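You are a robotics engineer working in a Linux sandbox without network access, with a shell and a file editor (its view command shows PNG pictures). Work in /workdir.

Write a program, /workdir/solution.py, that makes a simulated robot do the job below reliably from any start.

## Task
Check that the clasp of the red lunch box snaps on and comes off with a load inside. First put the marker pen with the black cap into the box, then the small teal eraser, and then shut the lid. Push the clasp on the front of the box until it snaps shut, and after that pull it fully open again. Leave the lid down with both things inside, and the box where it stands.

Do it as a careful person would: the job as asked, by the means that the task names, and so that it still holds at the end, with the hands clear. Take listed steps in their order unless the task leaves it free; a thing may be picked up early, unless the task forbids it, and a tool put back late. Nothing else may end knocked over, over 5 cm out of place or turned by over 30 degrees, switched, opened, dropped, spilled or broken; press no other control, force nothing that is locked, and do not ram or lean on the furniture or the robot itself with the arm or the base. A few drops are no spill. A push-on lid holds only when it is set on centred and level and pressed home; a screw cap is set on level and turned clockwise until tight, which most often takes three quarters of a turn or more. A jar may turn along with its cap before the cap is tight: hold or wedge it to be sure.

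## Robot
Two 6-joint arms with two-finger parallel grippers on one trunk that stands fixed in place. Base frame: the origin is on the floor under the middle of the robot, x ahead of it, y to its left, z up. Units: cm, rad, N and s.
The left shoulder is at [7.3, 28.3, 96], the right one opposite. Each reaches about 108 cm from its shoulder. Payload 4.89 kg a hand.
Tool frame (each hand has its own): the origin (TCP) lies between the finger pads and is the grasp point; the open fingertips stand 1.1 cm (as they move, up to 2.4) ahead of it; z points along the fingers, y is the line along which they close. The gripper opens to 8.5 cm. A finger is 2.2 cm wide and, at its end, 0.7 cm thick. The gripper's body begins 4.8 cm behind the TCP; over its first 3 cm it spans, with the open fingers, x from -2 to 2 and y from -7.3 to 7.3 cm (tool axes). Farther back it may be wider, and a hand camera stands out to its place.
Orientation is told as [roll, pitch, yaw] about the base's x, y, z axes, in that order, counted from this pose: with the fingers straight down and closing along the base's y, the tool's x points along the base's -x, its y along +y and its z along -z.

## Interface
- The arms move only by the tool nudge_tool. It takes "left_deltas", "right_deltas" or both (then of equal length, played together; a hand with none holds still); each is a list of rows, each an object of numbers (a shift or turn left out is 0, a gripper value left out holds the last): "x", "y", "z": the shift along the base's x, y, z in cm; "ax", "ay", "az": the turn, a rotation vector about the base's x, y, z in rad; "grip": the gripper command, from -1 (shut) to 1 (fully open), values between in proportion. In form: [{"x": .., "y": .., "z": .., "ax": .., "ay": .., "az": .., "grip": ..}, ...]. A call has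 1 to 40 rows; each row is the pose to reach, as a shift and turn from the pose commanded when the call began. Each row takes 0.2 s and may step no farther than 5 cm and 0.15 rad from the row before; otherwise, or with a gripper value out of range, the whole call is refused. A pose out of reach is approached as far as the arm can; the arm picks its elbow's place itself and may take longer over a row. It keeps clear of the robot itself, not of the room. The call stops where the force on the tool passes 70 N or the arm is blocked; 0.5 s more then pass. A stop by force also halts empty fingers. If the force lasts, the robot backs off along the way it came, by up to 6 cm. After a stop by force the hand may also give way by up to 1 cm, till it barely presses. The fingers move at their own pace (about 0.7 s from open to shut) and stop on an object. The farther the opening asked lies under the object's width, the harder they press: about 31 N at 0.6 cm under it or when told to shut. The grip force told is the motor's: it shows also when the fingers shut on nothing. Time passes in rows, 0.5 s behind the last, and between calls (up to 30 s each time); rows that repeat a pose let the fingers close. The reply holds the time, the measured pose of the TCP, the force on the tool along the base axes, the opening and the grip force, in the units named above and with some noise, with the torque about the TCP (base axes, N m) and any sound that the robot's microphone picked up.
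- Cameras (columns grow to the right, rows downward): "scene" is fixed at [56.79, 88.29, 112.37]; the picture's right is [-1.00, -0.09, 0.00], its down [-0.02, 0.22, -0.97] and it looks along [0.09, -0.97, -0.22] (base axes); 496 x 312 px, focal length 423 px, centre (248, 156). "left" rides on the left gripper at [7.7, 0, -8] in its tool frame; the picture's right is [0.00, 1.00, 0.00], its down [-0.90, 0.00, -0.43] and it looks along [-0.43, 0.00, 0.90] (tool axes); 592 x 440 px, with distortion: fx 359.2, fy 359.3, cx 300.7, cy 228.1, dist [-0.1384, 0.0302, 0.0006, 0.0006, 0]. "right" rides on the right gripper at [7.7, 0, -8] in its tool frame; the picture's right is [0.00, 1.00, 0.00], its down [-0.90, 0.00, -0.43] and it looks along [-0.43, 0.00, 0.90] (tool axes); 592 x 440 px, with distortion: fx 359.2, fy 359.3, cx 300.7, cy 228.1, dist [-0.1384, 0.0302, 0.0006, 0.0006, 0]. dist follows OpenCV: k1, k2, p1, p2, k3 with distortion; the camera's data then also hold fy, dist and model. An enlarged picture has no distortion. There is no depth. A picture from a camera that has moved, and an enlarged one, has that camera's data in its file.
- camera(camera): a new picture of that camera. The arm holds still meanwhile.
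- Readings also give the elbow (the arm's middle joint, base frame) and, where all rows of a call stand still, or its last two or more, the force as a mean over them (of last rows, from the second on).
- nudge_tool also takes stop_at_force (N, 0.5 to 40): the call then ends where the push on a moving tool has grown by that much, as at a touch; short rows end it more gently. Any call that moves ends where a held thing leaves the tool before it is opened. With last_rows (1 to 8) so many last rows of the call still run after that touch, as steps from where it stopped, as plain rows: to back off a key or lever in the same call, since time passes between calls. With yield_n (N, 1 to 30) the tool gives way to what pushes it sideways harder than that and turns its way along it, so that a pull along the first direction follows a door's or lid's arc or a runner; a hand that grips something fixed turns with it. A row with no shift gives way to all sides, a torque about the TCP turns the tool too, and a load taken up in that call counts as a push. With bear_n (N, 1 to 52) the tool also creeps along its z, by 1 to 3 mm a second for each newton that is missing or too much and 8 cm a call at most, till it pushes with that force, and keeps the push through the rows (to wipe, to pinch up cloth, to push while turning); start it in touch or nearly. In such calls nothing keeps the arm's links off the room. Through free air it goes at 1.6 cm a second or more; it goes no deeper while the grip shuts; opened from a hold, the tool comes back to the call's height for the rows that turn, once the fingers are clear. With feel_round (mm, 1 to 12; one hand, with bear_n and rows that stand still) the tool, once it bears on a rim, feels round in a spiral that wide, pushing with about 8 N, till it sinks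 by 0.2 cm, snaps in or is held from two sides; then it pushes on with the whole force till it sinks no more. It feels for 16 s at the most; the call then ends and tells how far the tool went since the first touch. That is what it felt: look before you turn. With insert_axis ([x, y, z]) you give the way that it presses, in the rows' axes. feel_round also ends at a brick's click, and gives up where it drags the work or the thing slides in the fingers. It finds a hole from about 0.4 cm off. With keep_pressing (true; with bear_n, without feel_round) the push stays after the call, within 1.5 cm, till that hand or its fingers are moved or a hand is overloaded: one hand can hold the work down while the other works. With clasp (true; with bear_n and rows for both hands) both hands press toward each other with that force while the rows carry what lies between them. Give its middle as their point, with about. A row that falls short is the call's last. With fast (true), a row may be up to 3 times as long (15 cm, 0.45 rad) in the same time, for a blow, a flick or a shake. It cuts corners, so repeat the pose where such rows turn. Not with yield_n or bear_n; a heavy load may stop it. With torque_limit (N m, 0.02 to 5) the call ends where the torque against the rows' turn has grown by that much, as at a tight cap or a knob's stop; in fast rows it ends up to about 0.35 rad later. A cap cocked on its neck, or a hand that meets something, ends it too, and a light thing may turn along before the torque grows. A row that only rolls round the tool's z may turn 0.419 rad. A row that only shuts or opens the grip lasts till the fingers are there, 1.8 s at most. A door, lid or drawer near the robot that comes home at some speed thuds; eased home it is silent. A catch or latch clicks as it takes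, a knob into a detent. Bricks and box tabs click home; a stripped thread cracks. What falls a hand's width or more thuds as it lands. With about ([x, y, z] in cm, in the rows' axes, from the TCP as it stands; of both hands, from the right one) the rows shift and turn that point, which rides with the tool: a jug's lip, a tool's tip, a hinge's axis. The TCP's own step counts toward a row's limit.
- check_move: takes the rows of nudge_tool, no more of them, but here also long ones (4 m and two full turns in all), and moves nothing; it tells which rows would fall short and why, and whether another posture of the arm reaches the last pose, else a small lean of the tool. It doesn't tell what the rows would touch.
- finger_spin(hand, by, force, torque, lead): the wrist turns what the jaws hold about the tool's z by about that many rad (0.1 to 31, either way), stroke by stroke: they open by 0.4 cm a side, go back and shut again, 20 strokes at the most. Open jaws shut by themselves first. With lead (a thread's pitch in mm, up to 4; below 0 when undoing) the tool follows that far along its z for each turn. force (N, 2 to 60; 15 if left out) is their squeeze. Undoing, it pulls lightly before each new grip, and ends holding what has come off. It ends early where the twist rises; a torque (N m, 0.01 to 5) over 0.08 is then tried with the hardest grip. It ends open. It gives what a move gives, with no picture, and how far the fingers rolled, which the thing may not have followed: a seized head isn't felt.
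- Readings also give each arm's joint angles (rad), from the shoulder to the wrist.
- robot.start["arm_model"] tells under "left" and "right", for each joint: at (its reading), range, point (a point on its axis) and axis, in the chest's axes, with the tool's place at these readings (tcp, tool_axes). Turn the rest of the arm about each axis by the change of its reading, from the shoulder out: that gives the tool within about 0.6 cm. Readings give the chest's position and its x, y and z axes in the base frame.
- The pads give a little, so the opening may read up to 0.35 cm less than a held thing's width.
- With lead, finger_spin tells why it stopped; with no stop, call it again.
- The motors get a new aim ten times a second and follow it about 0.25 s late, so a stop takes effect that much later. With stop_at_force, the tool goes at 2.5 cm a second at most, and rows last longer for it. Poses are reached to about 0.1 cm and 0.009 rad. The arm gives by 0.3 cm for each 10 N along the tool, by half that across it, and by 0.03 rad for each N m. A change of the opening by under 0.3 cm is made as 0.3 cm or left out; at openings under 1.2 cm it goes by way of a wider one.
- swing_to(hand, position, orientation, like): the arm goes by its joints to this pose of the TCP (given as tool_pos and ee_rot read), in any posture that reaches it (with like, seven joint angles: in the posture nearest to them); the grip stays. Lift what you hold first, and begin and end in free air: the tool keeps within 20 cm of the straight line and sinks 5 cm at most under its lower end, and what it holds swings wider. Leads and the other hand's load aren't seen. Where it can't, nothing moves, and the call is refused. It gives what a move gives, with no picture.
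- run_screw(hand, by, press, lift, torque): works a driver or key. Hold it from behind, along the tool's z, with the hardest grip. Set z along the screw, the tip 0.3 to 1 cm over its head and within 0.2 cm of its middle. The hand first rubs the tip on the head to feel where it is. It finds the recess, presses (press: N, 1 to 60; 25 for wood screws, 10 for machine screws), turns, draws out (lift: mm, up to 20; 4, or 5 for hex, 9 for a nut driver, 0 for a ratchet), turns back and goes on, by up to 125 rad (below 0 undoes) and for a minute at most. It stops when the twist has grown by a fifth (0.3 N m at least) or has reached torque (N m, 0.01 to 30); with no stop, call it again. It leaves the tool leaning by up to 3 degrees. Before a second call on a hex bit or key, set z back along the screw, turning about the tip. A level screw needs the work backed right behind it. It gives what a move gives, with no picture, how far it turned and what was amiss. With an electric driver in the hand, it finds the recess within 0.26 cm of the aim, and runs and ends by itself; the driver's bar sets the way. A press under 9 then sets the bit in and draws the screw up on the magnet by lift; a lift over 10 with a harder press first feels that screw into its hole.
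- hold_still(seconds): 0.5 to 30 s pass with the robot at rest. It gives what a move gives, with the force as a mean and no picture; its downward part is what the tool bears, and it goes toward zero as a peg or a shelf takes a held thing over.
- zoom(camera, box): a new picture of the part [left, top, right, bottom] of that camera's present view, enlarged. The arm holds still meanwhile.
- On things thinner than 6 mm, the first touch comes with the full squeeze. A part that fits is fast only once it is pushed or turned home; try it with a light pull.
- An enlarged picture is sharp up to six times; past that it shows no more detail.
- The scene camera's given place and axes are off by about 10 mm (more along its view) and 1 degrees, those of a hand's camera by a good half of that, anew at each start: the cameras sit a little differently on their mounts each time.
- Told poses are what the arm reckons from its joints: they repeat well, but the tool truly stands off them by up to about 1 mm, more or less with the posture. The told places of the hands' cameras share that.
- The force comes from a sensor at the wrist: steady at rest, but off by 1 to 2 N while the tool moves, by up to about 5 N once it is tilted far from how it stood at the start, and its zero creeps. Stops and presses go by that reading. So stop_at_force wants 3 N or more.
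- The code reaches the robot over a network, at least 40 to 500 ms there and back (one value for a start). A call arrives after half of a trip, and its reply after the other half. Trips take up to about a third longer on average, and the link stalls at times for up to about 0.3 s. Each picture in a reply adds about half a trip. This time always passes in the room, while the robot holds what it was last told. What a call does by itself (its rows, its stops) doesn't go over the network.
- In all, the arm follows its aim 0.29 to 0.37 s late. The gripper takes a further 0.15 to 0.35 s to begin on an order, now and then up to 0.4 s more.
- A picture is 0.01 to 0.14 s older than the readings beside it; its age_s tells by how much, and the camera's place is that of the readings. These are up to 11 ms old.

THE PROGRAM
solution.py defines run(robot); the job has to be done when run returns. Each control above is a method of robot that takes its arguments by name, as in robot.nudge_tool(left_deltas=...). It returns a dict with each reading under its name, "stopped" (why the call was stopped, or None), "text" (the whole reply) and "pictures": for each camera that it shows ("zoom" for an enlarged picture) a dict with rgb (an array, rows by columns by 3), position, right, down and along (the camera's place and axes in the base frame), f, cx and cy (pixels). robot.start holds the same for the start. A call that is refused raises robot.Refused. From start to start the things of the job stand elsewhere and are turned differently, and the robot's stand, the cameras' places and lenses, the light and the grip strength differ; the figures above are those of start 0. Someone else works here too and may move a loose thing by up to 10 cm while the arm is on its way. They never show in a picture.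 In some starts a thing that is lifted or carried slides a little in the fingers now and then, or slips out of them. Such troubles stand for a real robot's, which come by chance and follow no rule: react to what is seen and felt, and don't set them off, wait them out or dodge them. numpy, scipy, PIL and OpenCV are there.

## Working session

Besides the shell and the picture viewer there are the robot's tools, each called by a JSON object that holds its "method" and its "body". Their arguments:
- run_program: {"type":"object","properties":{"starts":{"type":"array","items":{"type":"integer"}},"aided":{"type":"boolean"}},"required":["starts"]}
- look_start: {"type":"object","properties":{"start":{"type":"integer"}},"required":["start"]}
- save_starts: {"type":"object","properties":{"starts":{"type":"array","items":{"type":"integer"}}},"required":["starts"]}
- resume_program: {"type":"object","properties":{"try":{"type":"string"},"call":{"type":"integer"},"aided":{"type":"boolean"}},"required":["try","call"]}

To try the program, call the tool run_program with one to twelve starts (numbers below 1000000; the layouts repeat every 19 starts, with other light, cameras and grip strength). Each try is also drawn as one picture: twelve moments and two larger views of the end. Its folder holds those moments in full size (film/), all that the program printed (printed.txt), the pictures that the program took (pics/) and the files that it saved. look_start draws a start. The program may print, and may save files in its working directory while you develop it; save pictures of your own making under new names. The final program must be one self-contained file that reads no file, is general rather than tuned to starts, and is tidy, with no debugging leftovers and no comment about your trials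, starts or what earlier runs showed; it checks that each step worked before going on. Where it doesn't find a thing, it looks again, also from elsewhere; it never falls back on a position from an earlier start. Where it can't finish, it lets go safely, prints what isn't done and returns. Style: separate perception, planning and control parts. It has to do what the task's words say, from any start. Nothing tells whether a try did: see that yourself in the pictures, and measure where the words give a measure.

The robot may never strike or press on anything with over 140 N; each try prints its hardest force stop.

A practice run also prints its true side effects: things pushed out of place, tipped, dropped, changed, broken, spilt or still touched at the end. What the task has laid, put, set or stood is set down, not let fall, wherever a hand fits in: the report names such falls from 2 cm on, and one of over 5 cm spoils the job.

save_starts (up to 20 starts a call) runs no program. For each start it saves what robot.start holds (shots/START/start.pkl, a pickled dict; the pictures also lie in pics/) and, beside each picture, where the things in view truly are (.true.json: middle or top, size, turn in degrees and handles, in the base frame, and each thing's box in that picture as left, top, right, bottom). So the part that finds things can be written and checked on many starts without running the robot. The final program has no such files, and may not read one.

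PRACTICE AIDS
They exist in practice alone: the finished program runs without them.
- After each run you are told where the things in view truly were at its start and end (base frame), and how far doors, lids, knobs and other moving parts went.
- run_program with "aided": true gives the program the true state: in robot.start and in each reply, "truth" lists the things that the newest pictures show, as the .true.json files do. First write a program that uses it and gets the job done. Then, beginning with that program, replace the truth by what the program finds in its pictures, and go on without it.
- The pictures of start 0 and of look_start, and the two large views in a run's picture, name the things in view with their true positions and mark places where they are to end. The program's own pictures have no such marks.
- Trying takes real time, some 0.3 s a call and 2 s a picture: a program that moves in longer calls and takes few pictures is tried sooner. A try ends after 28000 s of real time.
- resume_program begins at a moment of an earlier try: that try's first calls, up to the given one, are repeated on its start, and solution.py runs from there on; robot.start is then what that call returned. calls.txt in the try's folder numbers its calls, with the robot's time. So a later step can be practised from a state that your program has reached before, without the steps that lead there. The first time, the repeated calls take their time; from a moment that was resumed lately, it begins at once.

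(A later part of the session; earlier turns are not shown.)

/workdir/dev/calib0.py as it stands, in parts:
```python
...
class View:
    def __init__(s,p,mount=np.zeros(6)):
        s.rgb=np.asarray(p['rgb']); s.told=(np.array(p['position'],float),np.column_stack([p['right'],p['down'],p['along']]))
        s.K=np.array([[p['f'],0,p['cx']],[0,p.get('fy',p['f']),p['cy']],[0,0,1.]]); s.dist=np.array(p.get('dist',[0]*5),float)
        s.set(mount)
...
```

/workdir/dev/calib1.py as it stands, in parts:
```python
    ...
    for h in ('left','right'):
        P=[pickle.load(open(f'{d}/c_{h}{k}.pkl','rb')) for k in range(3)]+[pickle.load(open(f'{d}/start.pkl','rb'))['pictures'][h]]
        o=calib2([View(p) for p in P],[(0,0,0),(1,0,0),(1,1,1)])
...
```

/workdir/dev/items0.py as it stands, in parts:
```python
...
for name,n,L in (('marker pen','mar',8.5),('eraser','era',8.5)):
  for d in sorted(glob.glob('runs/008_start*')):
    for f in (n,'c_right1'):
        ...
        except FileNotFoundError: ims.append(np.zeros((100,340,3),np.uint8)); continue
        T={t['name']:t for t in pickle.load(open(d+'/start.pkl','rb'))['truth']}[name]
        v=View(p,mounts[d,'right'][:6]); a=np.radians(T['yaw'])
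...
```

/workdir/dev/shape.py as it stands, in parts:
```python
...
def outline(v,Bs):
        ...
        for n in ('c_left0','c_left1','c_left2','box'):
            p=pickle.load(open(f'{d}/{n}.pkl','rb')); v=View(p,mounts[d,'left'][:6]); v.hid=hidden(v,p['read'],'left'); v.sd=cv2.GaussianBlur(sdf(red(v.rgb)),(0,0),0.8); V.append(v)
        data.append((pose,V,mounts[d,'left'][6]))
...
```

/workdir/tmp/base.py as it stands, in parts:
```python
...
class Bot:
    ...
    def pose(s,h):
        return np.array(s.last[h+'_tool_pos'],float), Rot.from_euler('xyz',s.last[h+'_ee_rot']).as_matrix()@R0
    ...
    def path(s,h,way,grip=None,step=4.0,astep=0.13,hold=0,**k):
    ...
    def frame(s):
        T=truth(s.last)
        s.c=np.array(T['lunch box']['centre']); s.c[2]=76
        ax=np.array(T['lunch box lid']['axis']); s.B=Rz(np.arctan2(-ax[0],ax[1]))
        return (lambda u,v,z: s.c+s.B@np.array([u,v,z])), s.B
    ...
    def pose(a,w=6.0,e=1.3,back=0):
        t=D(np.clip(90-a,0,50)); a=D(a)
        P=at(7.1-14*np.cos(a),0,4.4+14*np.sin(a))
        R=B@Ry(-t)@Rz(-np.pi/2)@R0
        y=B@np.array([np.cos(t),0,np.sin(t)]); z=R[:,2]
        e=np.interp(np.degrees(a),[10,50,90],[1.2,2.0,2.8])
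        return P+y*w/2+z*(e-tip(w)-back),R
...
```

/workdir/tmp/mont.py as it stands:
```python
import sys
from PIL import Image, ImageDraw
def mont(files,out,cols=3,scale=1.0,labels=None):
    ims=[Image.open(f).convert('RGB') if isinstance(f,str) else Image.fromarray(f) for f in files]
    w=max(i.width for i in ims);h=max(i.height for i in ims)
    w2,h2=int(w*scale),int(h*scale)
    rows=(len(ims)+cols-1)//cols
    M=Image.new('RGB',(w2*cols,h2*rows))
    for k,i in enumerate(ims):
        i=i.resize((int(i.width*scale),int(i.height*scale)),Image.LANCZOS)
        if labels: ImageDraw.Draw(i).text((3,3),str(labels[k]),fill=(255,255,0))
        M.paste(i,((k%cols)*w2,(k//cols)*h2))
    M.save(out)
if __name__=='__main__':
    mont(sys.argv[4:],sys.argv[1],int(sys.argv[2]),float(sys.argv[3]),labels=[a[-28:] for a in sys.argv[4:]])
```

View /workdir/tmp/a.png

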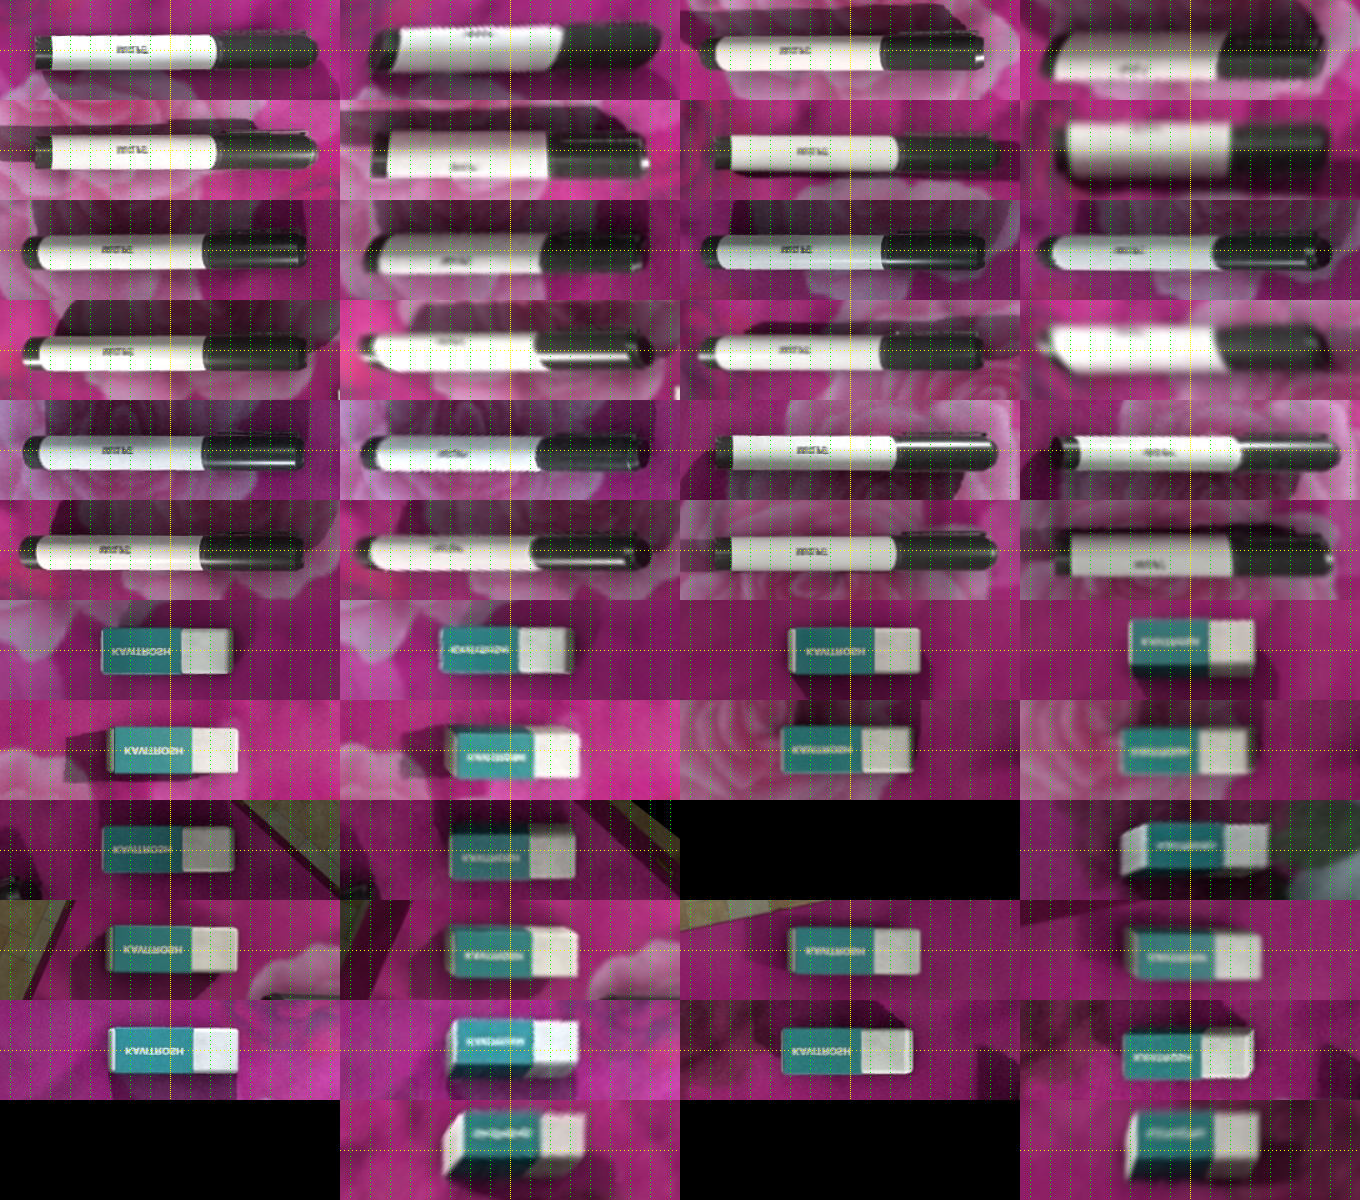

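```bash
cd /workdir && mkdir -p src && cat > src/1_geometry.py <<'E'
"""Try the clasp of the red lunch box with a load inside.

The robot puts the marker pen and then the eraser into the box, eases the lid down, pushes the clasp until it
snaps and pulls it fully open again.  While one hand works the clasp, the other holds the box still.

Units are cm, rad and N.  A pose is [x, y, z, roll, pitch, yaw] of a hand's TCP in the base frame.  Box
coordinates are u (from the clasp to the hinge), v (to the left) and z (up), from the middle of its foot.
"""
import heapq
import itertools
from dataclasses import dataclass, replace

import cv2
import numpy as np
from numpy import radians as deg
from numpy.linalg import norm
from scipy.ndimage import map_coordinates
from scipy.optimize import least_squares, minimize
from scipy.spatial.transform import Rotation


class Trouble(Exception):
    """A step that did not work; the text says why."""


# ======================================================================================================
# Geometry: the shapes of the hand and of the things
# ======================================================================================================

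FINGERS_DOWN = np.diag([-1.0, 1.0, -1.0])
UP = np.array([0.0, 0.0, 1.0])
FULL_OPENING = 8.5
FINGER_HALF_WIDTH = 1.1
CAMERA_PLACE = np.array([7.7, 0.0, -8.0])

BOX_HALF = np.array([6.9, 10.5])
BOX_CORNER = 2.4
BOX_FLOOR = 0.25
BOX_RIM = 4.3
BOX_TOP = 7.4
LID_HINGE = np.array([7.1, 0.0, 4.4])
LID_LENGTH = 14.0
LID_OPEN = deg(105)
CLASP_HINGE = np.array([-7.1, 0.0, 2.8])
CLASP_OPEN = deg(80)
CLASP_WIDTH = 4.4
TAB_WIDTH = 3.0
TAB_EDGE = np.array([-8.35, 0.0, 5.8])


def turn(x=0.0, y=0.0, z=0.0):
    """The rotation about the fixed x, y and z axes, in that order."""
    return Rotation.from_euler("xyz", [x, y, z]).as_matrix()


def wrap(angle, period=2 * np.pi):
    return (angle + period / 2) % period - period / 2


def axes_of(pose):
    """The tool's axes, as columns, of one pose or of many."""
    return Rotation.from_euler("xyz", pose[..., 3:]).as_matrix() @ FINGERS_DOWN


def pose_of(position, axes):
    return np.r_[position, Rotation.from_matrix(axes @ FINGERS_DOWN).as_euler("xyz")]


def shifted(pose, shift):
    return np.r_[pose[:3] + shift, pose[3:]]


def backed(pose, distance):
    """The pose drawn back along the fingers."""
    return shifted(pose, -distance * axes_of(pose)[:, 2])


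def between(start, goal, step, angle):
    """Evenly spaced poses after start up to goal, no farther apart than step and angle."""
    change = goal - start
    count = max(1, int(np.ceil(max(norm(change[:3]) / step, np.abs(change[3:]).sum() / angle) - 1e-6)))
    return start + np.outer(np.arange(1, count + 1) / count, change)


def fingertip(opening):
    """How far the fingertips stand ahead of the TCP."""
    return float(np.interp(opening, [0, 2, 3, 4.4, 6, 7, 8.5], [2.4, 2.4, 2.36, 2.2, 1.9, 1.63, 1.1]))


def lowest_finger_corner(pose, opening):
    corners = block((-FINGER_HALF_WIDTH, FINGER_HALF_WIDTH), (-opening / 2 - 0.7, opening / 2 + 0.7),
                    (fingertip(opening),))
    return pose[2] + (corners @ axes_of(pose)[2]).min()


def block(*spans):
    return np.array(list(itertools.product(*spans)), float)


def rounded_tray(*layers):
    """Corner points of a tray with the box's outline; a layer is (inset, height)."""
    arc = np.linspace(0, np.pi / 2, 5)
    points = []
    for inset, height in layers:
        quarter = BOX_HALF - BOX_CORNER + (BOX_CORNER - inset) * np.c_[np.cos(arc), np.sin(arc)]
        points += [np.c_[quarter * signs, np.full(len(arc), height)] for signs in block((1, -1), (1, -1))]
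    return np.vstack(points)


BASE_SHAPE = rounded_tray((0, 4.25), (0.84, 0.4), (1.4, 0))
LID_SHAPES = [rounded_tray((0, 4.55), (0.3, 6.85), (0.8, 7.2), (1.4, BOX_TOP)),
              block((-7.38, -6.5), (-3.5, 3.5), (4.7, 5.6))]
CLASP_SHAPES = [block((-7.83, -7.0), (-2.15, 2.15), (2.6, 5.85)), block((-8.3, -7.5), (-1.5, 1.5), (5.6, 5.9))]


def swing(points, hinge, angle):
    return (points - hinge) @ turn(y=angle).T + hinge


def outline_distance(points):
    """Signed level distance of points in box coordinates from the box's outline."""
    over = np.abs(points[..., :2]) - BOX_HALF + BOX_CORNER
    return norm(np.maximum(over, 0), axis=-1) + np.minimum(over.max(axis=-1), 0) - BOX_CORNER


def tray_distance(points, floor, rim, taper):
    """Distance of points in box coordinates from the walls and the floor of one half of the box."""
    rise = (points[..., 2] - floor) / (rim - floor)
    side = outline_distance(points) + taper * (1 - np.clip(rise, 0, 1))
    beyond = np.maximum(np.abs(rise - 0.5) - 0.5, 0) * abs(rim - floor)
    wall = np.hypot(np.maximum(np.abs(side + 0.1) - 0.1, 0), beyond)
    return wall, np.hypot(np.maximum(side, 0), points[..., 2] - floor)


@dataclass(frozen=True)
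class Box:
    """Where the lunch box stands, and how far its lid and its clasp are open."""
    x: float
    y: float
    table: float
    yaw: float
    lid: float
    clasp: float

    @property
    def axes(self):
        return turn(z=self.yaw)

    def place(self, points):
        return np.asarray(points, float) @ self.axes.T + [self.x, self.y, self.table]

    def local(self, points):
        return (np.asarray(points, float) - [self.x, self.y, self.table]) @ self.axes

    def bodies(self):
        """The box as convex bodies, each given by its corner points."""
        return [self.place(shape) for shape in
                [BASE_SHAPE] + [swing(shape, LID_HINGE, self.lid) for shape in LID_SHAPES]
                + [swing(shape, CLASP_HINGE, -self.clasp) for shape in CLASP_SHAPES]]

    def distance(self, points):
        """Distance from the walls, the lid and the clasp."""
        local = self.local(points)
        wall, _ = tray_distance(local, 0, BOX_RIM, 0.9)
        lid = np.minimum(*tray_distance(swing(local, LID_HINGE, -self.lid), BOX_TOP, LID_HINGE[2], 0.4))
        clasp = np.abs(swing(local, CLASP_HINGE, self.clasp) - [-7.7, 0, 4.3]) - [0.7, CLASP_WIDTH / 2, 1.7]
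        return np.minimum(np.minimum(wall, lid), norm(np.maximum(clasp, 0), axis=-1))

    def holds(self, item):
        return bool(outline_distance(self.local(item.ends())).max() < -0.3)


@dataclass(frozen=True)
class Kind:
    """A thing to be put in: its size, its width where it is gripped, and the u at which it should lie."""
    name: str
    length: float
    width: float
    height: float
    waist: float
    berth: float


MARKER = Kind("marker pen", 13.5, 2.0, 1.8, 1.7, 2.0)
ERASER = Kind("eraser", 6.2, 2.2, 1.2, 2.2, -2.3)


@dataclass(frozen=True, eq=False)
class Item:
    """A thing as it lies."""
    kind: Kind
    centre: np.ndarray
    yaw: float

    def ends(self):
        half = turn(z=self.yaw)[:, 0] * (self.kind.length - self.kind.width) / 2
        return np.array([self.centre - half, self.centre + half])

    def distance(self, points):
        half = np.array([self.kind.length, self.kind.width, self.kind.height]) / 2
        return norm(np.maximum(np.abs((points - self.centre) @ turn(z=self.yaw)) - half, 0), axis=-1)


E
cat > src/2_perception.py <<'E'
# ======================================================================================================
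# Perception: the hand cameras' mounts, the table, the box and the two things
# ======================================================================================================

class View:
    """A picture from a hand camera.  The mount is the camera's shift and turn off its told place."""

    def __init__(self, picture, pose, opening):
        self.rgb = np.asarray(picture["rgb"])
        self.colour = cv2.GaussianBlur(self.rgb.astype(np.float32), (0, 0), 0.8)
        self.matrix = np.array([[picture["f"], 0, picture["cx"] - 0.5],
                                [0, picture.get("fy", picture["f"]), picture["cy"] - 0.5], [0, 0, 1]])
        self.distortion = np.array(picture.get("dist", np.zeros(5)), float)
        self.told_origin = np.array(picture["position"], float)
        self.told_axes = np.column_stack([picture["right"], picture["down"], picture["along"]])
        self.pose, self.opening = pose, opening
        self.set_mount(np.zeros(6))

    def set_mount(self, mount):
        self.origin = self.told_origin + self.told_axes @ mount[:3]
        self.axes = self.told_axes @ turn(*mount[3:])

    def slopes(self, points):
        """Where points lie in the ideal picture of focal length 1."""
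        seen = (points - self.origin) @ self.axes
        return np.clip(seen[..., :2] / np.maximum(seen[..., 2:], 0.1), -1.3, 1.3)

    def pixels(self, slopes):
        k1, k2, p1, p2, k3 = self.distortion
        x, y = slopes[..., 0], slopes[..., 1]
        r2 = x * x + y * y
        radial = 1 + r2 * (k1 + r2 * (k2 + r2 * k3))
        bent = np.stack([x * radial + 2 * p1 * x * y + p2 * (r2 + 2 * x * x),
                         y * radial + p1 * (r2 + 2 * y * y) + 2 * p2 * x * y], axis=-1)
        return bent * np.diag(self.matrix)[:2] + self.matrix[:2, 2]

    def rays(self, pixels):
        """The rays through pixels, in the camera's axes."""
        slopes = cv2.undistortPoints(np.array(pixels, float).reshape(-1, 1, 2), self.matrix, self.distortion)
        return np.c_[slopes[:, 0], np.ones(len(slopes))]

    def ground(self, rays, height):
        """Where rays meet the level plane at that height."""
        directions = rays @ self.axes.T
        return self.origin + directions * (height - self.origin[2]) / np.minimum(directions[:, 2:], -0.05)

    def free(self):
        """Mask of the pixels that the hand's own fingers do not cover."""
        mask = np.ones(self.rgb.shape[:2], np.uint8)
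        tip, inner = fingertip(self.opening), self.opening / 2
        for side in (-1, 1):
            finger = np.vstack([block((-1.4, 1.4), (inner - 0.3, inner + 1.2), (tip + 0.3,)),
                                block((-2, 2), (inner - 0.3, inner + 3), (tip - 4.5,)),
                                block((-2, 2), (inner - 1, 7.3), (-5,))]) * [1, side, 1]
            corners = self.pixels(self.slopes(self.pose[:3] + finger @ axes_of(self.pose).T))
            cv2.fillConvexPoly(mask, cv2.convexHull(corners.astype(np.int32)), 0)
        return cv2.erode(mask, np.ones((7, 7), np.uint8), borderValue=0)


def match_views(views):
    """Features that two views share: (first view, its rays, second view, its rays) for each pair."""
    features = []
    for view in views:
        grey = cv2.createCLAHE(3.0, (6, 6)).apply(cv2.cvtColor(view.rgb, cv2.COLOR_RGB2GRAY))
        points, descriptors = cv2.SIFT_create(3000, contrastThreshold=0.02).detectAndCompute(grey, view.free())
        if len(points) > 10:
            features.append((view, view.rays([np.subtract(point.pt, 0.25) for point in points]), descriptors))
    pairs = []
    for (first, rays1, marks1), (second, rays2, marks2) in itertools.combinations(features, 2):
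        good = [best for best, next_best in cv2.BFMatcher().knnMatch(marks1, marks2, k=2)
                if best.distance < 0.8 * next_best.distance]
        pairs.append((first, rays1[[m.queryIdx for m in good]], second, rays2[[m.trainIdx for m in good]]))
    return pairs


def mismatch(pairs, height):
    """How far the two sightings of each feature lie apart if it is taken to be at that height."""
    return np.vstack([np.zeros((0, 2))] + [(first.ground(rays1, height) - second.ground(rays2, height))[:, :2]
                                          for first, rays1, second, rays2 in pairs])


def find_table(views_by_camera):
    """The rough height of the level surface close below the cameras on which most features lie, or None."""
    pairs = [pair for views in views_by_camera for pair in match_views(views)
             if norm(pair[0].origin[:2] - pair[2].origin[:2]) > 4]
    top = min(view.origin[2] for views in views_by_camera for view in views)
    heights = np.arange(top - 70, top - 15, 0.25)
    votes = [np.exp(-(mismatch(pairs, height) ** 2).sum(axis=1) / 0.3).sum() for height in heights]
    return float(heights[np.argmax(votes)]) if max(votes) > 15 else None


def calibrate(views, table):
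    """The mount and the table height at which one camera's views of the table agree best, or None."""
    pairs = []
    for pair in match_views(views):
        near = norm(mismatch([pair], table), axis=1) < 3.5
        pairs.append((pair[0], pair[1][near], pair[2], pair[3][near]))

    def residuals(unknown):
        for view in views:
            view.set_mount(unknown[:6])
        return np.r_[mismatch(pairs, unknown[6]).ravel(), 0.02 * unknown[:3], unknown[3:6]]

    unknown = np.r_[np.zeros(6), table]
    for scale in (1.0, 0.3, 0.08):
        unknown = least_squares(residuals, unknown, loss="cauchy", f_scale=scale, x_scale="jac").x
    errors = norm(residuals(unknown)[:-6].reshape(-1, 2), axis=1)
    return (unknown[:6], float(unknown[6])) if (errors < 0.2).sum() >= 80 else None


def red_mask(view):
    red, green, blue = np.moveaxis(view.colour, -1, 0)
    excess = red - green
    mask = (excess > 0.42 * red) & (excess > 14) & (blue - green < 0.2 * excess) & (green - blue < 0.3 * excess)
    mask = cv2.morphologyEx(mask.astype(np.uint8), cv2.MORPH_CLOSE, np.ones((3, 3), np.uint8))
    return cv2.morphologyEx(mask, cv2.MORPH_OPEN, np.ones((3, 3), np.uint8))


class Silhouette:
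    """The red of one view, to be compared with the box's model."""
    SHRINK = 4

    def __init__(self, view):
        self.view, self.free = view, view.free()
        red = red_mask(view)
        inside, outside = (cv2.distanceTransform(mask, cv2.DIST_L2, 5) for mask in (red, 1 - red))
        self.edge_distance = cv2.GaussianBlur(np.where(red > 0, 0.5 - inside, outside - 0.5), (0, 0), 0.8)
        self.small_free = self.free[::self.SHRINK, ::self.SHRINK]
        self.small_red = red[::self.SHRINK, ::self.SHRINK] & self.small_free

    def red_points(self, height):
        """The largest red patch, as points on the level plane at that height."""
        count, labels, stats, _ = cv2.connectedComponentsWithStats(self.small_red)
        if count < 2:
            return np.zeros((0, 3))
        rows, columns = np.nonzero(labels == 1 + np.argmax(stats[1:, cv2.CC_STAT_AREA]))
        return self.view.ground(self.view.rays(np.c_[columns, rows] * self.SHRINK), height)

    def overlap(self, bodies):
        """The area that the model and the red share, and the area that either covers."""
        drawn = np.zeros_like(self.small_red)
        for body in bodies:
            corners = self.view.pixels(self.view.slopes(body)) * 16 / self.SHRINK
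            cv2.fillConvexPoly(drawn, cv2.convexHull(corners.astype(np.int32)), 1, shift=4)
        return np.count_nonzero(drawn & self.small_red), np.count_nonzero(drawn & self.small_free | self.small_red)

    def contour(self, bodies):
        """Points on the model's outline in this view, as weights of the bodies' corner points."""
        slopes = self.view.slopes(np.vstack(bodies))
        firsts = np.cumsum([0] + [len(body) for body in bodies])
        hulls = [first + cv2.convexHull(slopes[first:last].astype(np.float32), returnPoints=False).ravel()
                 for first, last in zip(firsts, firsts[1:])]
        polygons = [slopes[hull].astype(np.float32) for hull in hulls]
        unit, focal = np.eye(len(slopes)), self.view.matrix[0, 0]
        height, width = self.free.shape
        weights = []
        for hull, own in zip(hulls, polygons):
            for a, b in zip(hull, np.roll(hull, -1)):
                count = max(1, int(norm(slopes[a] - slopes[b]) * focal / 4))
                for share in (np.arange(count) + 0.5) / count:
                    weight = (1 - share) * unit[a] + share * unit[b]
                    point = weight @ slopes
                    x, y = self.view.pixels(point)
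                    if 0 <= x < width and 0 <= y < height and self.free[int(y), int(x)] and all(
                            cv2.pointPolygonTest(other, tuple(point), True) < -5 / focal
                            for other in polygons if other is not own):
                        weights.append(weight)
        return np.reshape(weights, (-1, len(slopes)))

    def errors(self, bodies, contour):
        """Distances in pixels of the model's outline from the edge of the red."""
        pixels = self.view.pixels(contour @ self.view.slopes(np.vstack(bodies)))
        return map_coordinates(self.edge_distance, pixels.T[::-1], order=1, mode="nearest")


def with_values(box, names, values):
    return replace(box, **{name: float(value) for name, value in zip(names, values)})


def overlap_share(silhouettes, box):
    bodies = box.bodies()
    shared, covered = np.sum([silhouette.overlap(bodies) for silhouette in silhouettes], axis=0)
    return shared / max(covered, 1)


def fit_area(silhouettes, box):
    """Shift and turn the model until it covers the red."""
    names = ("x", "y", "yaw")
    start = np.array([box.x, box.y, box.yaw])
    result = minimize(lambda values: -overlap_share(silhouettes, with_values(box, names, values)), start,
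                      method="Nelder-Mead", options=dict(initial_simplex=start + np.diag([3, 3, 0.2, 0])[:, :3],
                                                         xatol=0.1, fatol=0.002, maxfev=150))
    return with_values(box, names, result.x)


def fit_outline(silhouettes, box, names):
    """Refine the named values on the edges; also gives the share of the outline that lies on an edge."""
    errors = np.zeros(0)
    for scale in (4.0, 1.5, 1.0):
        contours = [silhouette.contour(box.bodies()) for silhouette in silhouettes]
        if sum(map(len, contours)) < 50:
            return box, 0.0
        start = np.array([getattr(box, name) for name in names])

        def residuals(values):
            bodies = with_values(box, names, values).bodies()
            return np.concatenate([silhouette.errors(bodies, contour)
                                   for silhouette, contour in zip(silhouettes, contours)] + [values - start])

        result = least_squares(residuals, start, loss="cauchy", f_scale=scale, x_scale="jac", max_nfev=15)
        box, errors = with_values(box, names, result.x), result.fun
    return box, float(np.mean(np.abs(errors) < 2.5))


def spot_box(views, table):
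    """A rough place for the box from its red alone, or None."""
    silhouettes = [Silhouette(view) for view in views]
    points = max((silhouette.red_points(table + BOX_RIM) for silhouette in silhouettes), key=len)
    if len(points) < 100:
        return None
    x, y, _ = np.median(points, axis=0)
    guesses = [Box(x - back * np.cos(yaw), y - back * np.sin(yaw), table, yaw, lid, CLASP_OPEN)
               for yaw in deg(np.arange(-90, 91, 30)) for lid, back in ((LID_OPEN, 3), (LID_OPEN, 9), (0.0, 0))]
    guesses.sort(key=lambda guess: -overlap_share(silhouettes, guess))
    box = max((fit_area(silhouettes, guess) for guess in guesses[:4]),
              key=lambda fitted: overlap_share(silhouettes, fitted))
    return box if overlap_share(silhouettes, box) > 0.55 else None


def measure_box(views, guess):
    """The box's place, lid and clasp from calibrated views, starting at a guess; None if it does not fit."""
    silhouettes = [Silhouette(view) for view in views]
    box = guess
    if overlap_share(silhouettes, box) < 0.85:
        box = fit_area(silhouettes, box)
    box, share = fit_outline(silhouettes, box, ("x", "y", "yaw", "lid"))
    return box if share > 0.6 else None


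def measure_clasp(view, box):
    """The clasp's angle from a view of its side: the one at which its outline lies best on the red's edge."""
    silhouette = Silhouette(view)
    first = sum(map(len, [BASE_SHAPE] + LID_SHAPES))
    angles = deg(np.arange(0, 91))
    misses = []
    for angle in angles:
        bodies = replace(box, clasp=angle).bodies()
        contour = silhouette.contour(bodies)
        errors = np.minimum(np.abs(silhouette.errors(bodies, contour)), 6)
        own = contour[:, first:].sum(axis=1) > 0.5
        misses.append(errors[own].mean() if own.sum() >= 8 else np.inf)
    return float(angles[np.argmin(misses)]) if min(misses) < 3 else None


class Chart:
    """A view laid flat on a level plane.  Its layers are tint (red over green), blue cast and brightness."""
    CELL = 0.2

    def __init__(self, view, middle, radius, height):
        self.corner = np.asarray(middle[:2]) - radius
        steps = np.arange(0, 2 * radius, self.CELL)
        x, y = np.meshgrid(self.corner[0] + steps, self.corner[1] + steps, indexing="ij")
        points = np.dstack([x, y, np.full_like(x, height)])
        pixels = view.pixels(view.slopes(points)).astype(np.float32)
        red, green, blue = np.moveaxis(cv2.remap(view.colour, pixels, None, cv2.INTER_LINEAR), -1, 0) + 8
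        self.layers = np.dstack([(red - green) / (red + green), (blue - green) / (blue + green),
                                 np.log(red + green)])
        self.seen = cv2.remap(view.free(), pixels, None, cv2.INTER_NEAREST) > 0
        self.seen &= norm(points - view.origin, axis=-1) < 1.9 * (view.origin[2] - height)

    def read(self, layer, places, along, across, order=0):
        """A layer's values on a grid that is laid at each place (x, y, yaw): places by along by across."""
        a, b = np.meshgrid(along, across, indexing="ij")
        x, y, yaw = (column[:, None, None] for column in places.T)
        cells = [(x + a * np.cos(yaw) - b * np.sin(yaw) - self.corner[0]) / self.CELL,
                 (y + a * np.sin(yaw) + b * np.cos(yaw) - self.corner[1]) / self.CELL]
        return map_coordinates(layer, cells, order=order, mode="nearest")


class MarkerLooks:
    """A white barrel that stands out from both sides, with a black cap at one end."""
    ANCHOR = -2.1

    def __init__(self, chart):
        self.chart = chart
        self.tint, self.cast, self.light = np.moveaxis(chart.layers, -1, 0)
        self.white = self.light - 4 * np.abs(self.tint)
        around = cv2.blur(self.white, (21, 21))
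        self.seeds = (np.abs(self.tint) < 0.1) & (self.white > around + 0.25)

    def evidence(self, places):
        """Tests that each pass at 1."""
        read = self.chart.read
        barrel, cap, core = [-5.3, -4.2, -3.1, -0.5, 0.9], [3.1, 4.3, 5.5], [-0.3, 0.3]
        white = read(self.white, places, barrel, core).max(axis=2)
        beside = read(self.white, places, barrel, [-1.9, 1.9])
        bright = read(self.light, places, barrel, core).max(axis=2)
        dark = read(self.light, places, cap, [-0.4, 0, 0.4]).min(axis=2)
        return [(0.2 - np.abs(read(self.tint, places, barrel, core)).min(axis=2).max(axis=1)) / 0.1,
                (0.25 - np.abs(read(self.cast, places, barrel, core).mean(axis=(1, 2)))) / 0.1,
                (0.3 - np.abs(read(self.tint, places, cap, [0]).mean(axis=(1, 2)))) / 0.1,
                (bright.min(axis=1) - dark.max(axis=1)) / 0.6,
                np.sort(white[..., None] - beside, axis=1)[:, 1].min(axis=1) / 0.3]

    def parts(self):
        """(layer, from, to, half width): the layer is high on that part of the thing."""
        return [(self.white, -6.1, 1.9, 0.8), (-self.light - 2 * np.abs(self.tint), 2.1, 6.7, 0.8)]


class EraserLooks:
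    """A teal sleeve with a white end."""
    ANCHOR = -1.0

    def __init__(self, chart):
        self.chart = chart
        self.tint, self.cast, self.light = np.moveaxis(chart.layers, -1, 0)
        self.seeds = (self.tint < -0.15) & (self.cast > -0.15)

    def evidence(self, places):
        read = self.chart.read
        sleeve, end, core = [-2.0, -1.0, 0.1], [1.6, 2.3], [-0.6, 0, 0.6]
        tint = read(self.tint, places, sleeve, core).min(axis=2)
        beside = read(self.tint, places, sleeve, [-2.1, 2.1]).mean(axis=1).min(axis=1)
        lighter = (read(self.light, places, end, core).mean(axis=(1, 2))
                   - read(self.light, places, sleeve, core).mean(axis=(1, 2)))
        return [-tint.max(axis=1) / 0.17,
                (0.25 - np.abs(read(self.cast, places, sleeve, core).mean(axis=(1, 2)))) / 0.1,
                (0.2 - np.abs(read(self.tint, places, end, core).mean(axis=(1, 2)))) / 0.1,
                lighter / 0.25, (beside - tint.mean(axis=1)) / 0.15]

    def parts(self):
        return [(-4 * np.maximum(self.tint, -0.25), -2.9, 0.8, 1.1),
                (self.light - 4 * np.abs(self.tint), 1.0, 3.1, 1.1)]


LOOKS = {MARKER: MarkerLooks, ERASER: EraserLooks}


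def find_item(view, kind, table, middle, radius):
    """The thing of that kind within radius of middle and how sure that is (1 and more), or (None, 0)."""
    height = table + kind.height / 2
    chart = Chart(view, middle, radius + kind.length / 2, height)
    looks = LOOKS[kind](chart)
    seeds = np.argwhere((looks.seeds & chart.seen)[::2, ::2]) * 2 * chart.CELL + chart.corner
    seeds = seeds[::len(seeds) // 2500 + 1]
    if not len(seeds):
        return None, 0.0
    places = np.vstack([np.c_[seeds - looks.ANCHOR * np.array([np.cos(yaw), np.sin(yaw)]), np.full(len(seeds), yaw)]
                        for yaw in deg(np.arange(0, 360, 5))])
    in_view = chart.read(chart.seen, places, np.linspace(-0.42, 0.42, 4) * kind.length, [0]).all(axis=(1, 2))
    sureness = np.where(in_view, np.min(looks.evidence(places), axis=0), 0)
    if sureness.max() < 1:
        return None, float(sureness.max())
    parts = [(cv2.GaussianBlur(layer, (0, 0), 1.0), np.arange(low, high + 0.01, 0.25), np.linspace(-half, half, 7))
             for layer, low, high, half in looks.parts()]

    def fit(candidates):
        return sum(chart.read(layer, candidates, along, across, order=1).sum(axis=(1, 2))
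                   for layer, along, across in parts)

    places = places[sureness >= max(1, 0.7 * sureness.max())]
    place = places[np.argmax(fit(places))]
    for scale in (0.3, 0.15, 0.06):
        nearby = place + scale * block(*[range(-2, 3)] * 3) * [1, 1, 2 / kind.length]
        place = nearby[np.argmax(fit(nearby))]
    return Item(kind, np.r_[place[:2], height], float(place[2])), float(sureness.max())


E
cat > dev/lib.py <<'E'
import glob,pickle,sys,time,json
sys.path.insert(0,'/workdir/tmp')
from mont import mont
exec(''.join(open(f).read() for f in sorted(glob.glob('/workdir/src/[0-9]*.py'))))
np.set_printoptions(suppress=True,linewidth=220,precision=2)
def load(f):
    p=pickle.load(open(f,'rb')); h=p['hand']; r=p['read']
    return View(p,np.r_[r[h+'_tool_pos'],r[h+'_ee_rot']],r[h+'_grip_width'])
def startview(S,h): return View(S['pictures'][h],np.r_[S[h+'_tool_pos'],S[h+'_ee_rot']],8.5)
def truths(s):
    return {t['name']:t for t in json.load(open(f'/workdir/shots/{s%19}/pics/000_scene.true.json'))['things']}
def truebox(T,table=76.):
    ax=T['lunch box lid']['axis']
    return Box(*T['lunch box']['centre'][:2],table,float(np.arctan2(-ax[0],ax[1])),deg(T['lunch box lid']['now']),deg(T.get('lunch box clasp',{'now':70})['now']))
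def berr(b,t): return None if b is None else np.array([b.x-t.x,b.y-t.y,np.degrees(b.yaw-t.yaw),np.degrees(b.lid-t.lid)])
E
cat > dev/t_perc.py <<'E'
exec(open('/workdir/dev/lib.py').read())
for d in sorted(glob.glob('runs/008_start*')):
    s=int(d.split('start')[1]); S=pickle.load(open(d+'/start.pkl','rb')); T=truths(s); tb=truebox(T)
    V={h:[startview(S,h)]+[load(f'{d}/c_{h}{k}.pkl') for k in range(3)] for h in('left','right')}
    t=time.time(); z=find_table([V[h][:2] for h in V]); b0=spot_box([V[h][0] for h in V],z); t1=time.time()-t
    C={h:calibrate(V[h],z) for h in V}; table=np.mean([C[h][1] for h in V]); t=time.time()
    b=measure_box(V['left'],replace(b0,table=table)); t2=time.time()-t
    v=load(d+'/box.pkl'); v.set_mount(C['left'][0]); b2=measure_box([v],b); t=time.time(); cl=[measure_clasp(x,b) for x in V['left'][1:]+[v]]; t3=time.time()-t
    print(s,z,round(table,2),berr(b0,tb),berr(b,tb),berr(b2,tb),[c and round(np.degrees(c)) for c in cl],np.round([t1,t2,t3],1))
    for kind,n in((MARKER,'mar'),(ERASER,'era')):
        W=V['left']+V['right']
        if glob.glob(f'{d}/{n}.pkl'): W=W+[load(f'{d}/{n}.pkl')]; W[-1].set_mount(C['right'][0])
        o=[]; t=time.time()
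        for v in W:
            it,su=find_item(v,kind,table,[75,0],42)
            o.append(f'({su:.1f})' if it is None else f"{su:.1f}:{norm(it.centre[:2]-T[kind.name]['centre'][:2]):.2f}/{np.degrees(wrap(it.yaw-deg(T[kind.name]['yaw']))):.0f}")
        print('   ',n,*o,round(time.time()-t,1))
E
time python dev/t_perc.py
```

```text
0 75.07 75.84 [ 0.69 -0.08 -0.88  0.  ] [-0.01 -0.05  0.15  1.06] [-0.04 -0.04  0.05  2.65] [69, 74, 77, 70] [1.2 0.5 4.7]
    mar 1.7:0.39/3 1.8:0.49/3 1.8:0.44/6 1.0:37.89/103 2.0:0.42/0 2.0:0.48/-0 2.0:0.55/0 1.9:0.13/0 2.0:0.34/-0 3.4
    era (0.0) (0.0) (0.0) (0.0) 2.0:0.40/2 1.5:0.11/1 2.0:0.34/1 2.0:0.11/1 2.0:0.26/1 0.3
1 76.85 75.89 [-0.53  0.32 -0.59  0.  ] [ 0.14  0.12 -0.15 -0.14] [ 0.1   0.17 -0.1   2.18] [80, 74, 72, 67] [1.  0.2 4.7]
    mar (0.9) 2.0:0.40/-6 2.0:0.63/-5 (0.9) 1.8:0.52/-4 1.8:0.50/-3 1.8:0.57/-4 1.9:0.30/-4 1.9:0.41/-2 3.9
    era (0.0) (0.0) (0.0) (0.0) 1.9:0.19/-2 1.9:0.10/-1 1.8:0.18/-2 1.9:0.12/-0 2.0:0.28/-1 0.3
14 76.82 75.79 [-0.87  0.52 -0.9   0.  ] [-0.07  0.03  0.18  0.71] [-0.12  0.05  0.4   4.37] [84, 70, 71, 59] [0.9 0.4 4.8]
    mar 1.8:2.08/-6 1.5:3.16/-178 1.2:43.08/-161 (0.9) 1.9:0.32/-3 2.0:0.35/-2 1.9:0.39/-3 1.9:0.25/-2 2.0:0.30/-2 3.5
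    era (0.0) (0.0) (0.0) (0.0) 1.9:0.32/2 2.0:0.09/1 2.0:0.32/1 1.6:0.21/0 2.0:0.23/1 0.2
16 73.87 75.88 [ 0.44 -0.05 -0.83  0.  ] [-0.12  0.08  0.42  0.45] [-0.14  0.11  0.32  1.47] [83, 76, 76, 79] [0.8 0.5 4.4]
    mar (0.8) 2.0:0.41/2 (0.8) (0.9) 1.9:0.16/2 2.0:0.25/1 1.9:0.15/3 2.0:0.10/2 2.0:0.42/1 3.6
    era (0.0) 1.7:0.36/9 (0.3) (0.0) 2.0:0.22/1 2.0:0.13/1 2.0:0.35/1 2.0:0.10/1 2.0:0.22/1 0.3
17 77.9 75.86 [ 0.45 -0.41  1.75  0.  ] [-0.08  0.06  0.41  0.03] [-0.09  0.13  0.16  1.03] [84, 88, 86, 89] [1.1 0.2 6.2]
    mar (0.9) 1.4:63.47/93 (0.9) 1.0:47.56/167 1.9:0.29/-4 1.9:0.06/-3 1.9:0.35/-4 1.9:0.20/-4 2.0:0.29/-3 3.7
    era (0.0) (0.0) (0.0) (0.0) 1.9:0.09/2 (0.0) 1.7:0.12/1 2.0:0.44/0 1.9:0.15/0 0.2
18 73.77 76.03 [ 0.13 -0.86 -0.44  0.  ] [ 0.1   0.02 -0.28 -0.24] [ 0.13 -0.   -0.26  1.34] [75, 72, 76, 63] [0.9 0.2 5.8]
    mar (0.7) 1.9:0.59/-6 (0.6) 1.0:62.10/68 1.8:0.53/-2 1.8:0.13/-0 1.9:0.53/-2 1.9:0.21/-2 1.8:0.24/-1 3.2
    era (0.0) (0.0) (-1.4) 2.0:0.25/-0 2.0:0.54/-2 2.0:0.60/0 2.0:0.75/-2 (0.0) 0.2Traceback (most recent call last):
  File "/workdir/dev/t_perc.py", line 5, in <module>
    t=time.time(); z=find_table([V[h][:2] for h in V]); b0=spot_box([V[h][0] for h in V],z); t1=time.time()-t
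                                                           ~~~~~~~~^^^^^^^^^^^^^^^^^^^^^^^^
  File "<string>", line 421, in spot_box
  File "<string>", line 421, in <genexpr>
TypeError: unsupported operand type(s) for +: 'NoneType' and 'float'

real	1m19.004s
user	1m13.226s
sys	0m1.953s
```

```bash
cd /workdir && cat > dev/t_ev.py <<'E'
exec(open('/workdir/dev/lib.py').read())
mounts=pickle.load(open('dev/mounts.pkl','rb'))
TR=[];FA=[];ims=[]
for d in sorted(glob.glob('runs/008_start*')):
    s=int(d.split('start')[1]); S=pickle.load(open(d+'/start.pkl','rb')); T=truths(s)
    for h in('left','right'):
      for k,v in enumerate([startview(S,h)]+[load(f'{d}/c_{h}{k}.pkl') for k in range(3)]+([load(f'{d}/mar.pkl')] if h=='right' else [])):
        v.set_mount(mounts[d,h][:6]); table=mounts[d,h][6]
        it,su=find_item(v,MARKER,table,[75,0],42)
        t=T['marker pen']
        ch=Chart(v,[75,0],49,table+.9); L=MarkerLooks(ch)
        if it is not None:
            e=norm(it.centre[:2]-t['centre'][:2]); pl=np.array([[*it.centre[:2],it.yaw]])
            near=pl+0.2*block(*[range(-2,3)]*3)*[1,1,.15]; E=np.array(L.evidence(near)); ev=E[:,np.argmax(E.min(0))]
            if e<1.2: TR.append(np.r_[ev,h=='left',k,(it.centre-t['centre'])@turn(z=deg(t['yaw'])),np.degrees(wrap(it.yaw-deg(t['yaw'])))])
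            else:
                print('false',s,h,k,round(su,2),ev,it.centre); im=v.rgb.copy(); a,b=v.pixels(v.slopes(it.ends())).astype(int)
                cv2.circle(im,tuple(a.tolist()),8,(0,255,0),1); cv2.circle(im,tuple(b.tolist()),8,(255,255,0),1); ims.append(im)
        elif h=='right': print('miss',s,h,k,su)
TR=np.array(TR); n=len(ev); print(len(TR)); print(np.percentile(TR[:,:n],[0,5,50],axis=0))
for m,name in((TR[:,n+1]==4,'hover'),((TR[:,n]==0)&(TR[:,n+1]<4),'right'),(TR[:,n]==1,'left')): print(name,np.percentile(TR[m][:,[n+2,n+3,n+5]],[0,50,100],axis=0).T)
if ims: mont(ims[:12],'tmp/a.png',4,0.6)
E
python dev/t_ev.py
```

```text
false 14 left 0 1.77 [1.6  2.47 1.62 1.76 3.22] [ 78.32 -17.06  76.66]
false 14 left 1 1.48 [1.89 2.48 0.91 1.64 3.84] [ 78.16 -11.85  76.66]
false 14 left 2 1.22 [1.89 2.36 2.79 4.33 1.92] [57.9  23.1  76.66]
false 17 left 1 1.35 [1.68 1.73 2.99 1.41 0.79] [105.23  34.    76.84]
false 17 left 3 1.04 [1.3  1.45 2.55 1.67 0.93] [56.11 23.06 76.84]
false 18 left 3 1.03 [1.38 2.34 2.83 0.4  0.44] [79.66 45.33 76.93]
false 3 left 1 1.56 [1.41 1.53 3.   4.03 1.39] [45.6  30.06 76.72]
false 5 left 1 1.36 [1.29 2.09 3.   4.09 0.78] [60.73 34.48 76.86]
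false 6 left 0 1.0 [1.63 2.31 2.86 1.11 1.24] [58.01 18.48 76.72]
false 6 left 2 1.03 [1.57 2.44 2.87 3.33 0.67] [56.86 26.95 76.72]
false 9 left 0 1.25 [1.31 1.56 3.   4.17 1.2 ] [44.19 42.5  76.63]
false 9 left 1 1.96 [1.95 2.46 1.44 1.59 5.08] [ 71.78 -10.12  76.63]
72
[[1.75 2.1  2.15 2.16 2.44]
 [1.78 2.24 2.34 2.22 3.19]
 [1.96 2.43 2.83 2.56 4.86]]
hover [[-0.4  -0.18  0.39]
 [ 0.08  0.13  0.2 ]
 [-3.22 -1.02  0.73]]
right [[-0.62 -0.08  0.57]
 [-0.16  0.14  0.45]
 [-4.49 -1.51  3.27]]
left [[-0.64 -0.25  0.53]
 [-0.39  0.29  0.78]
 [-6.   -4.02  5.78]]
```

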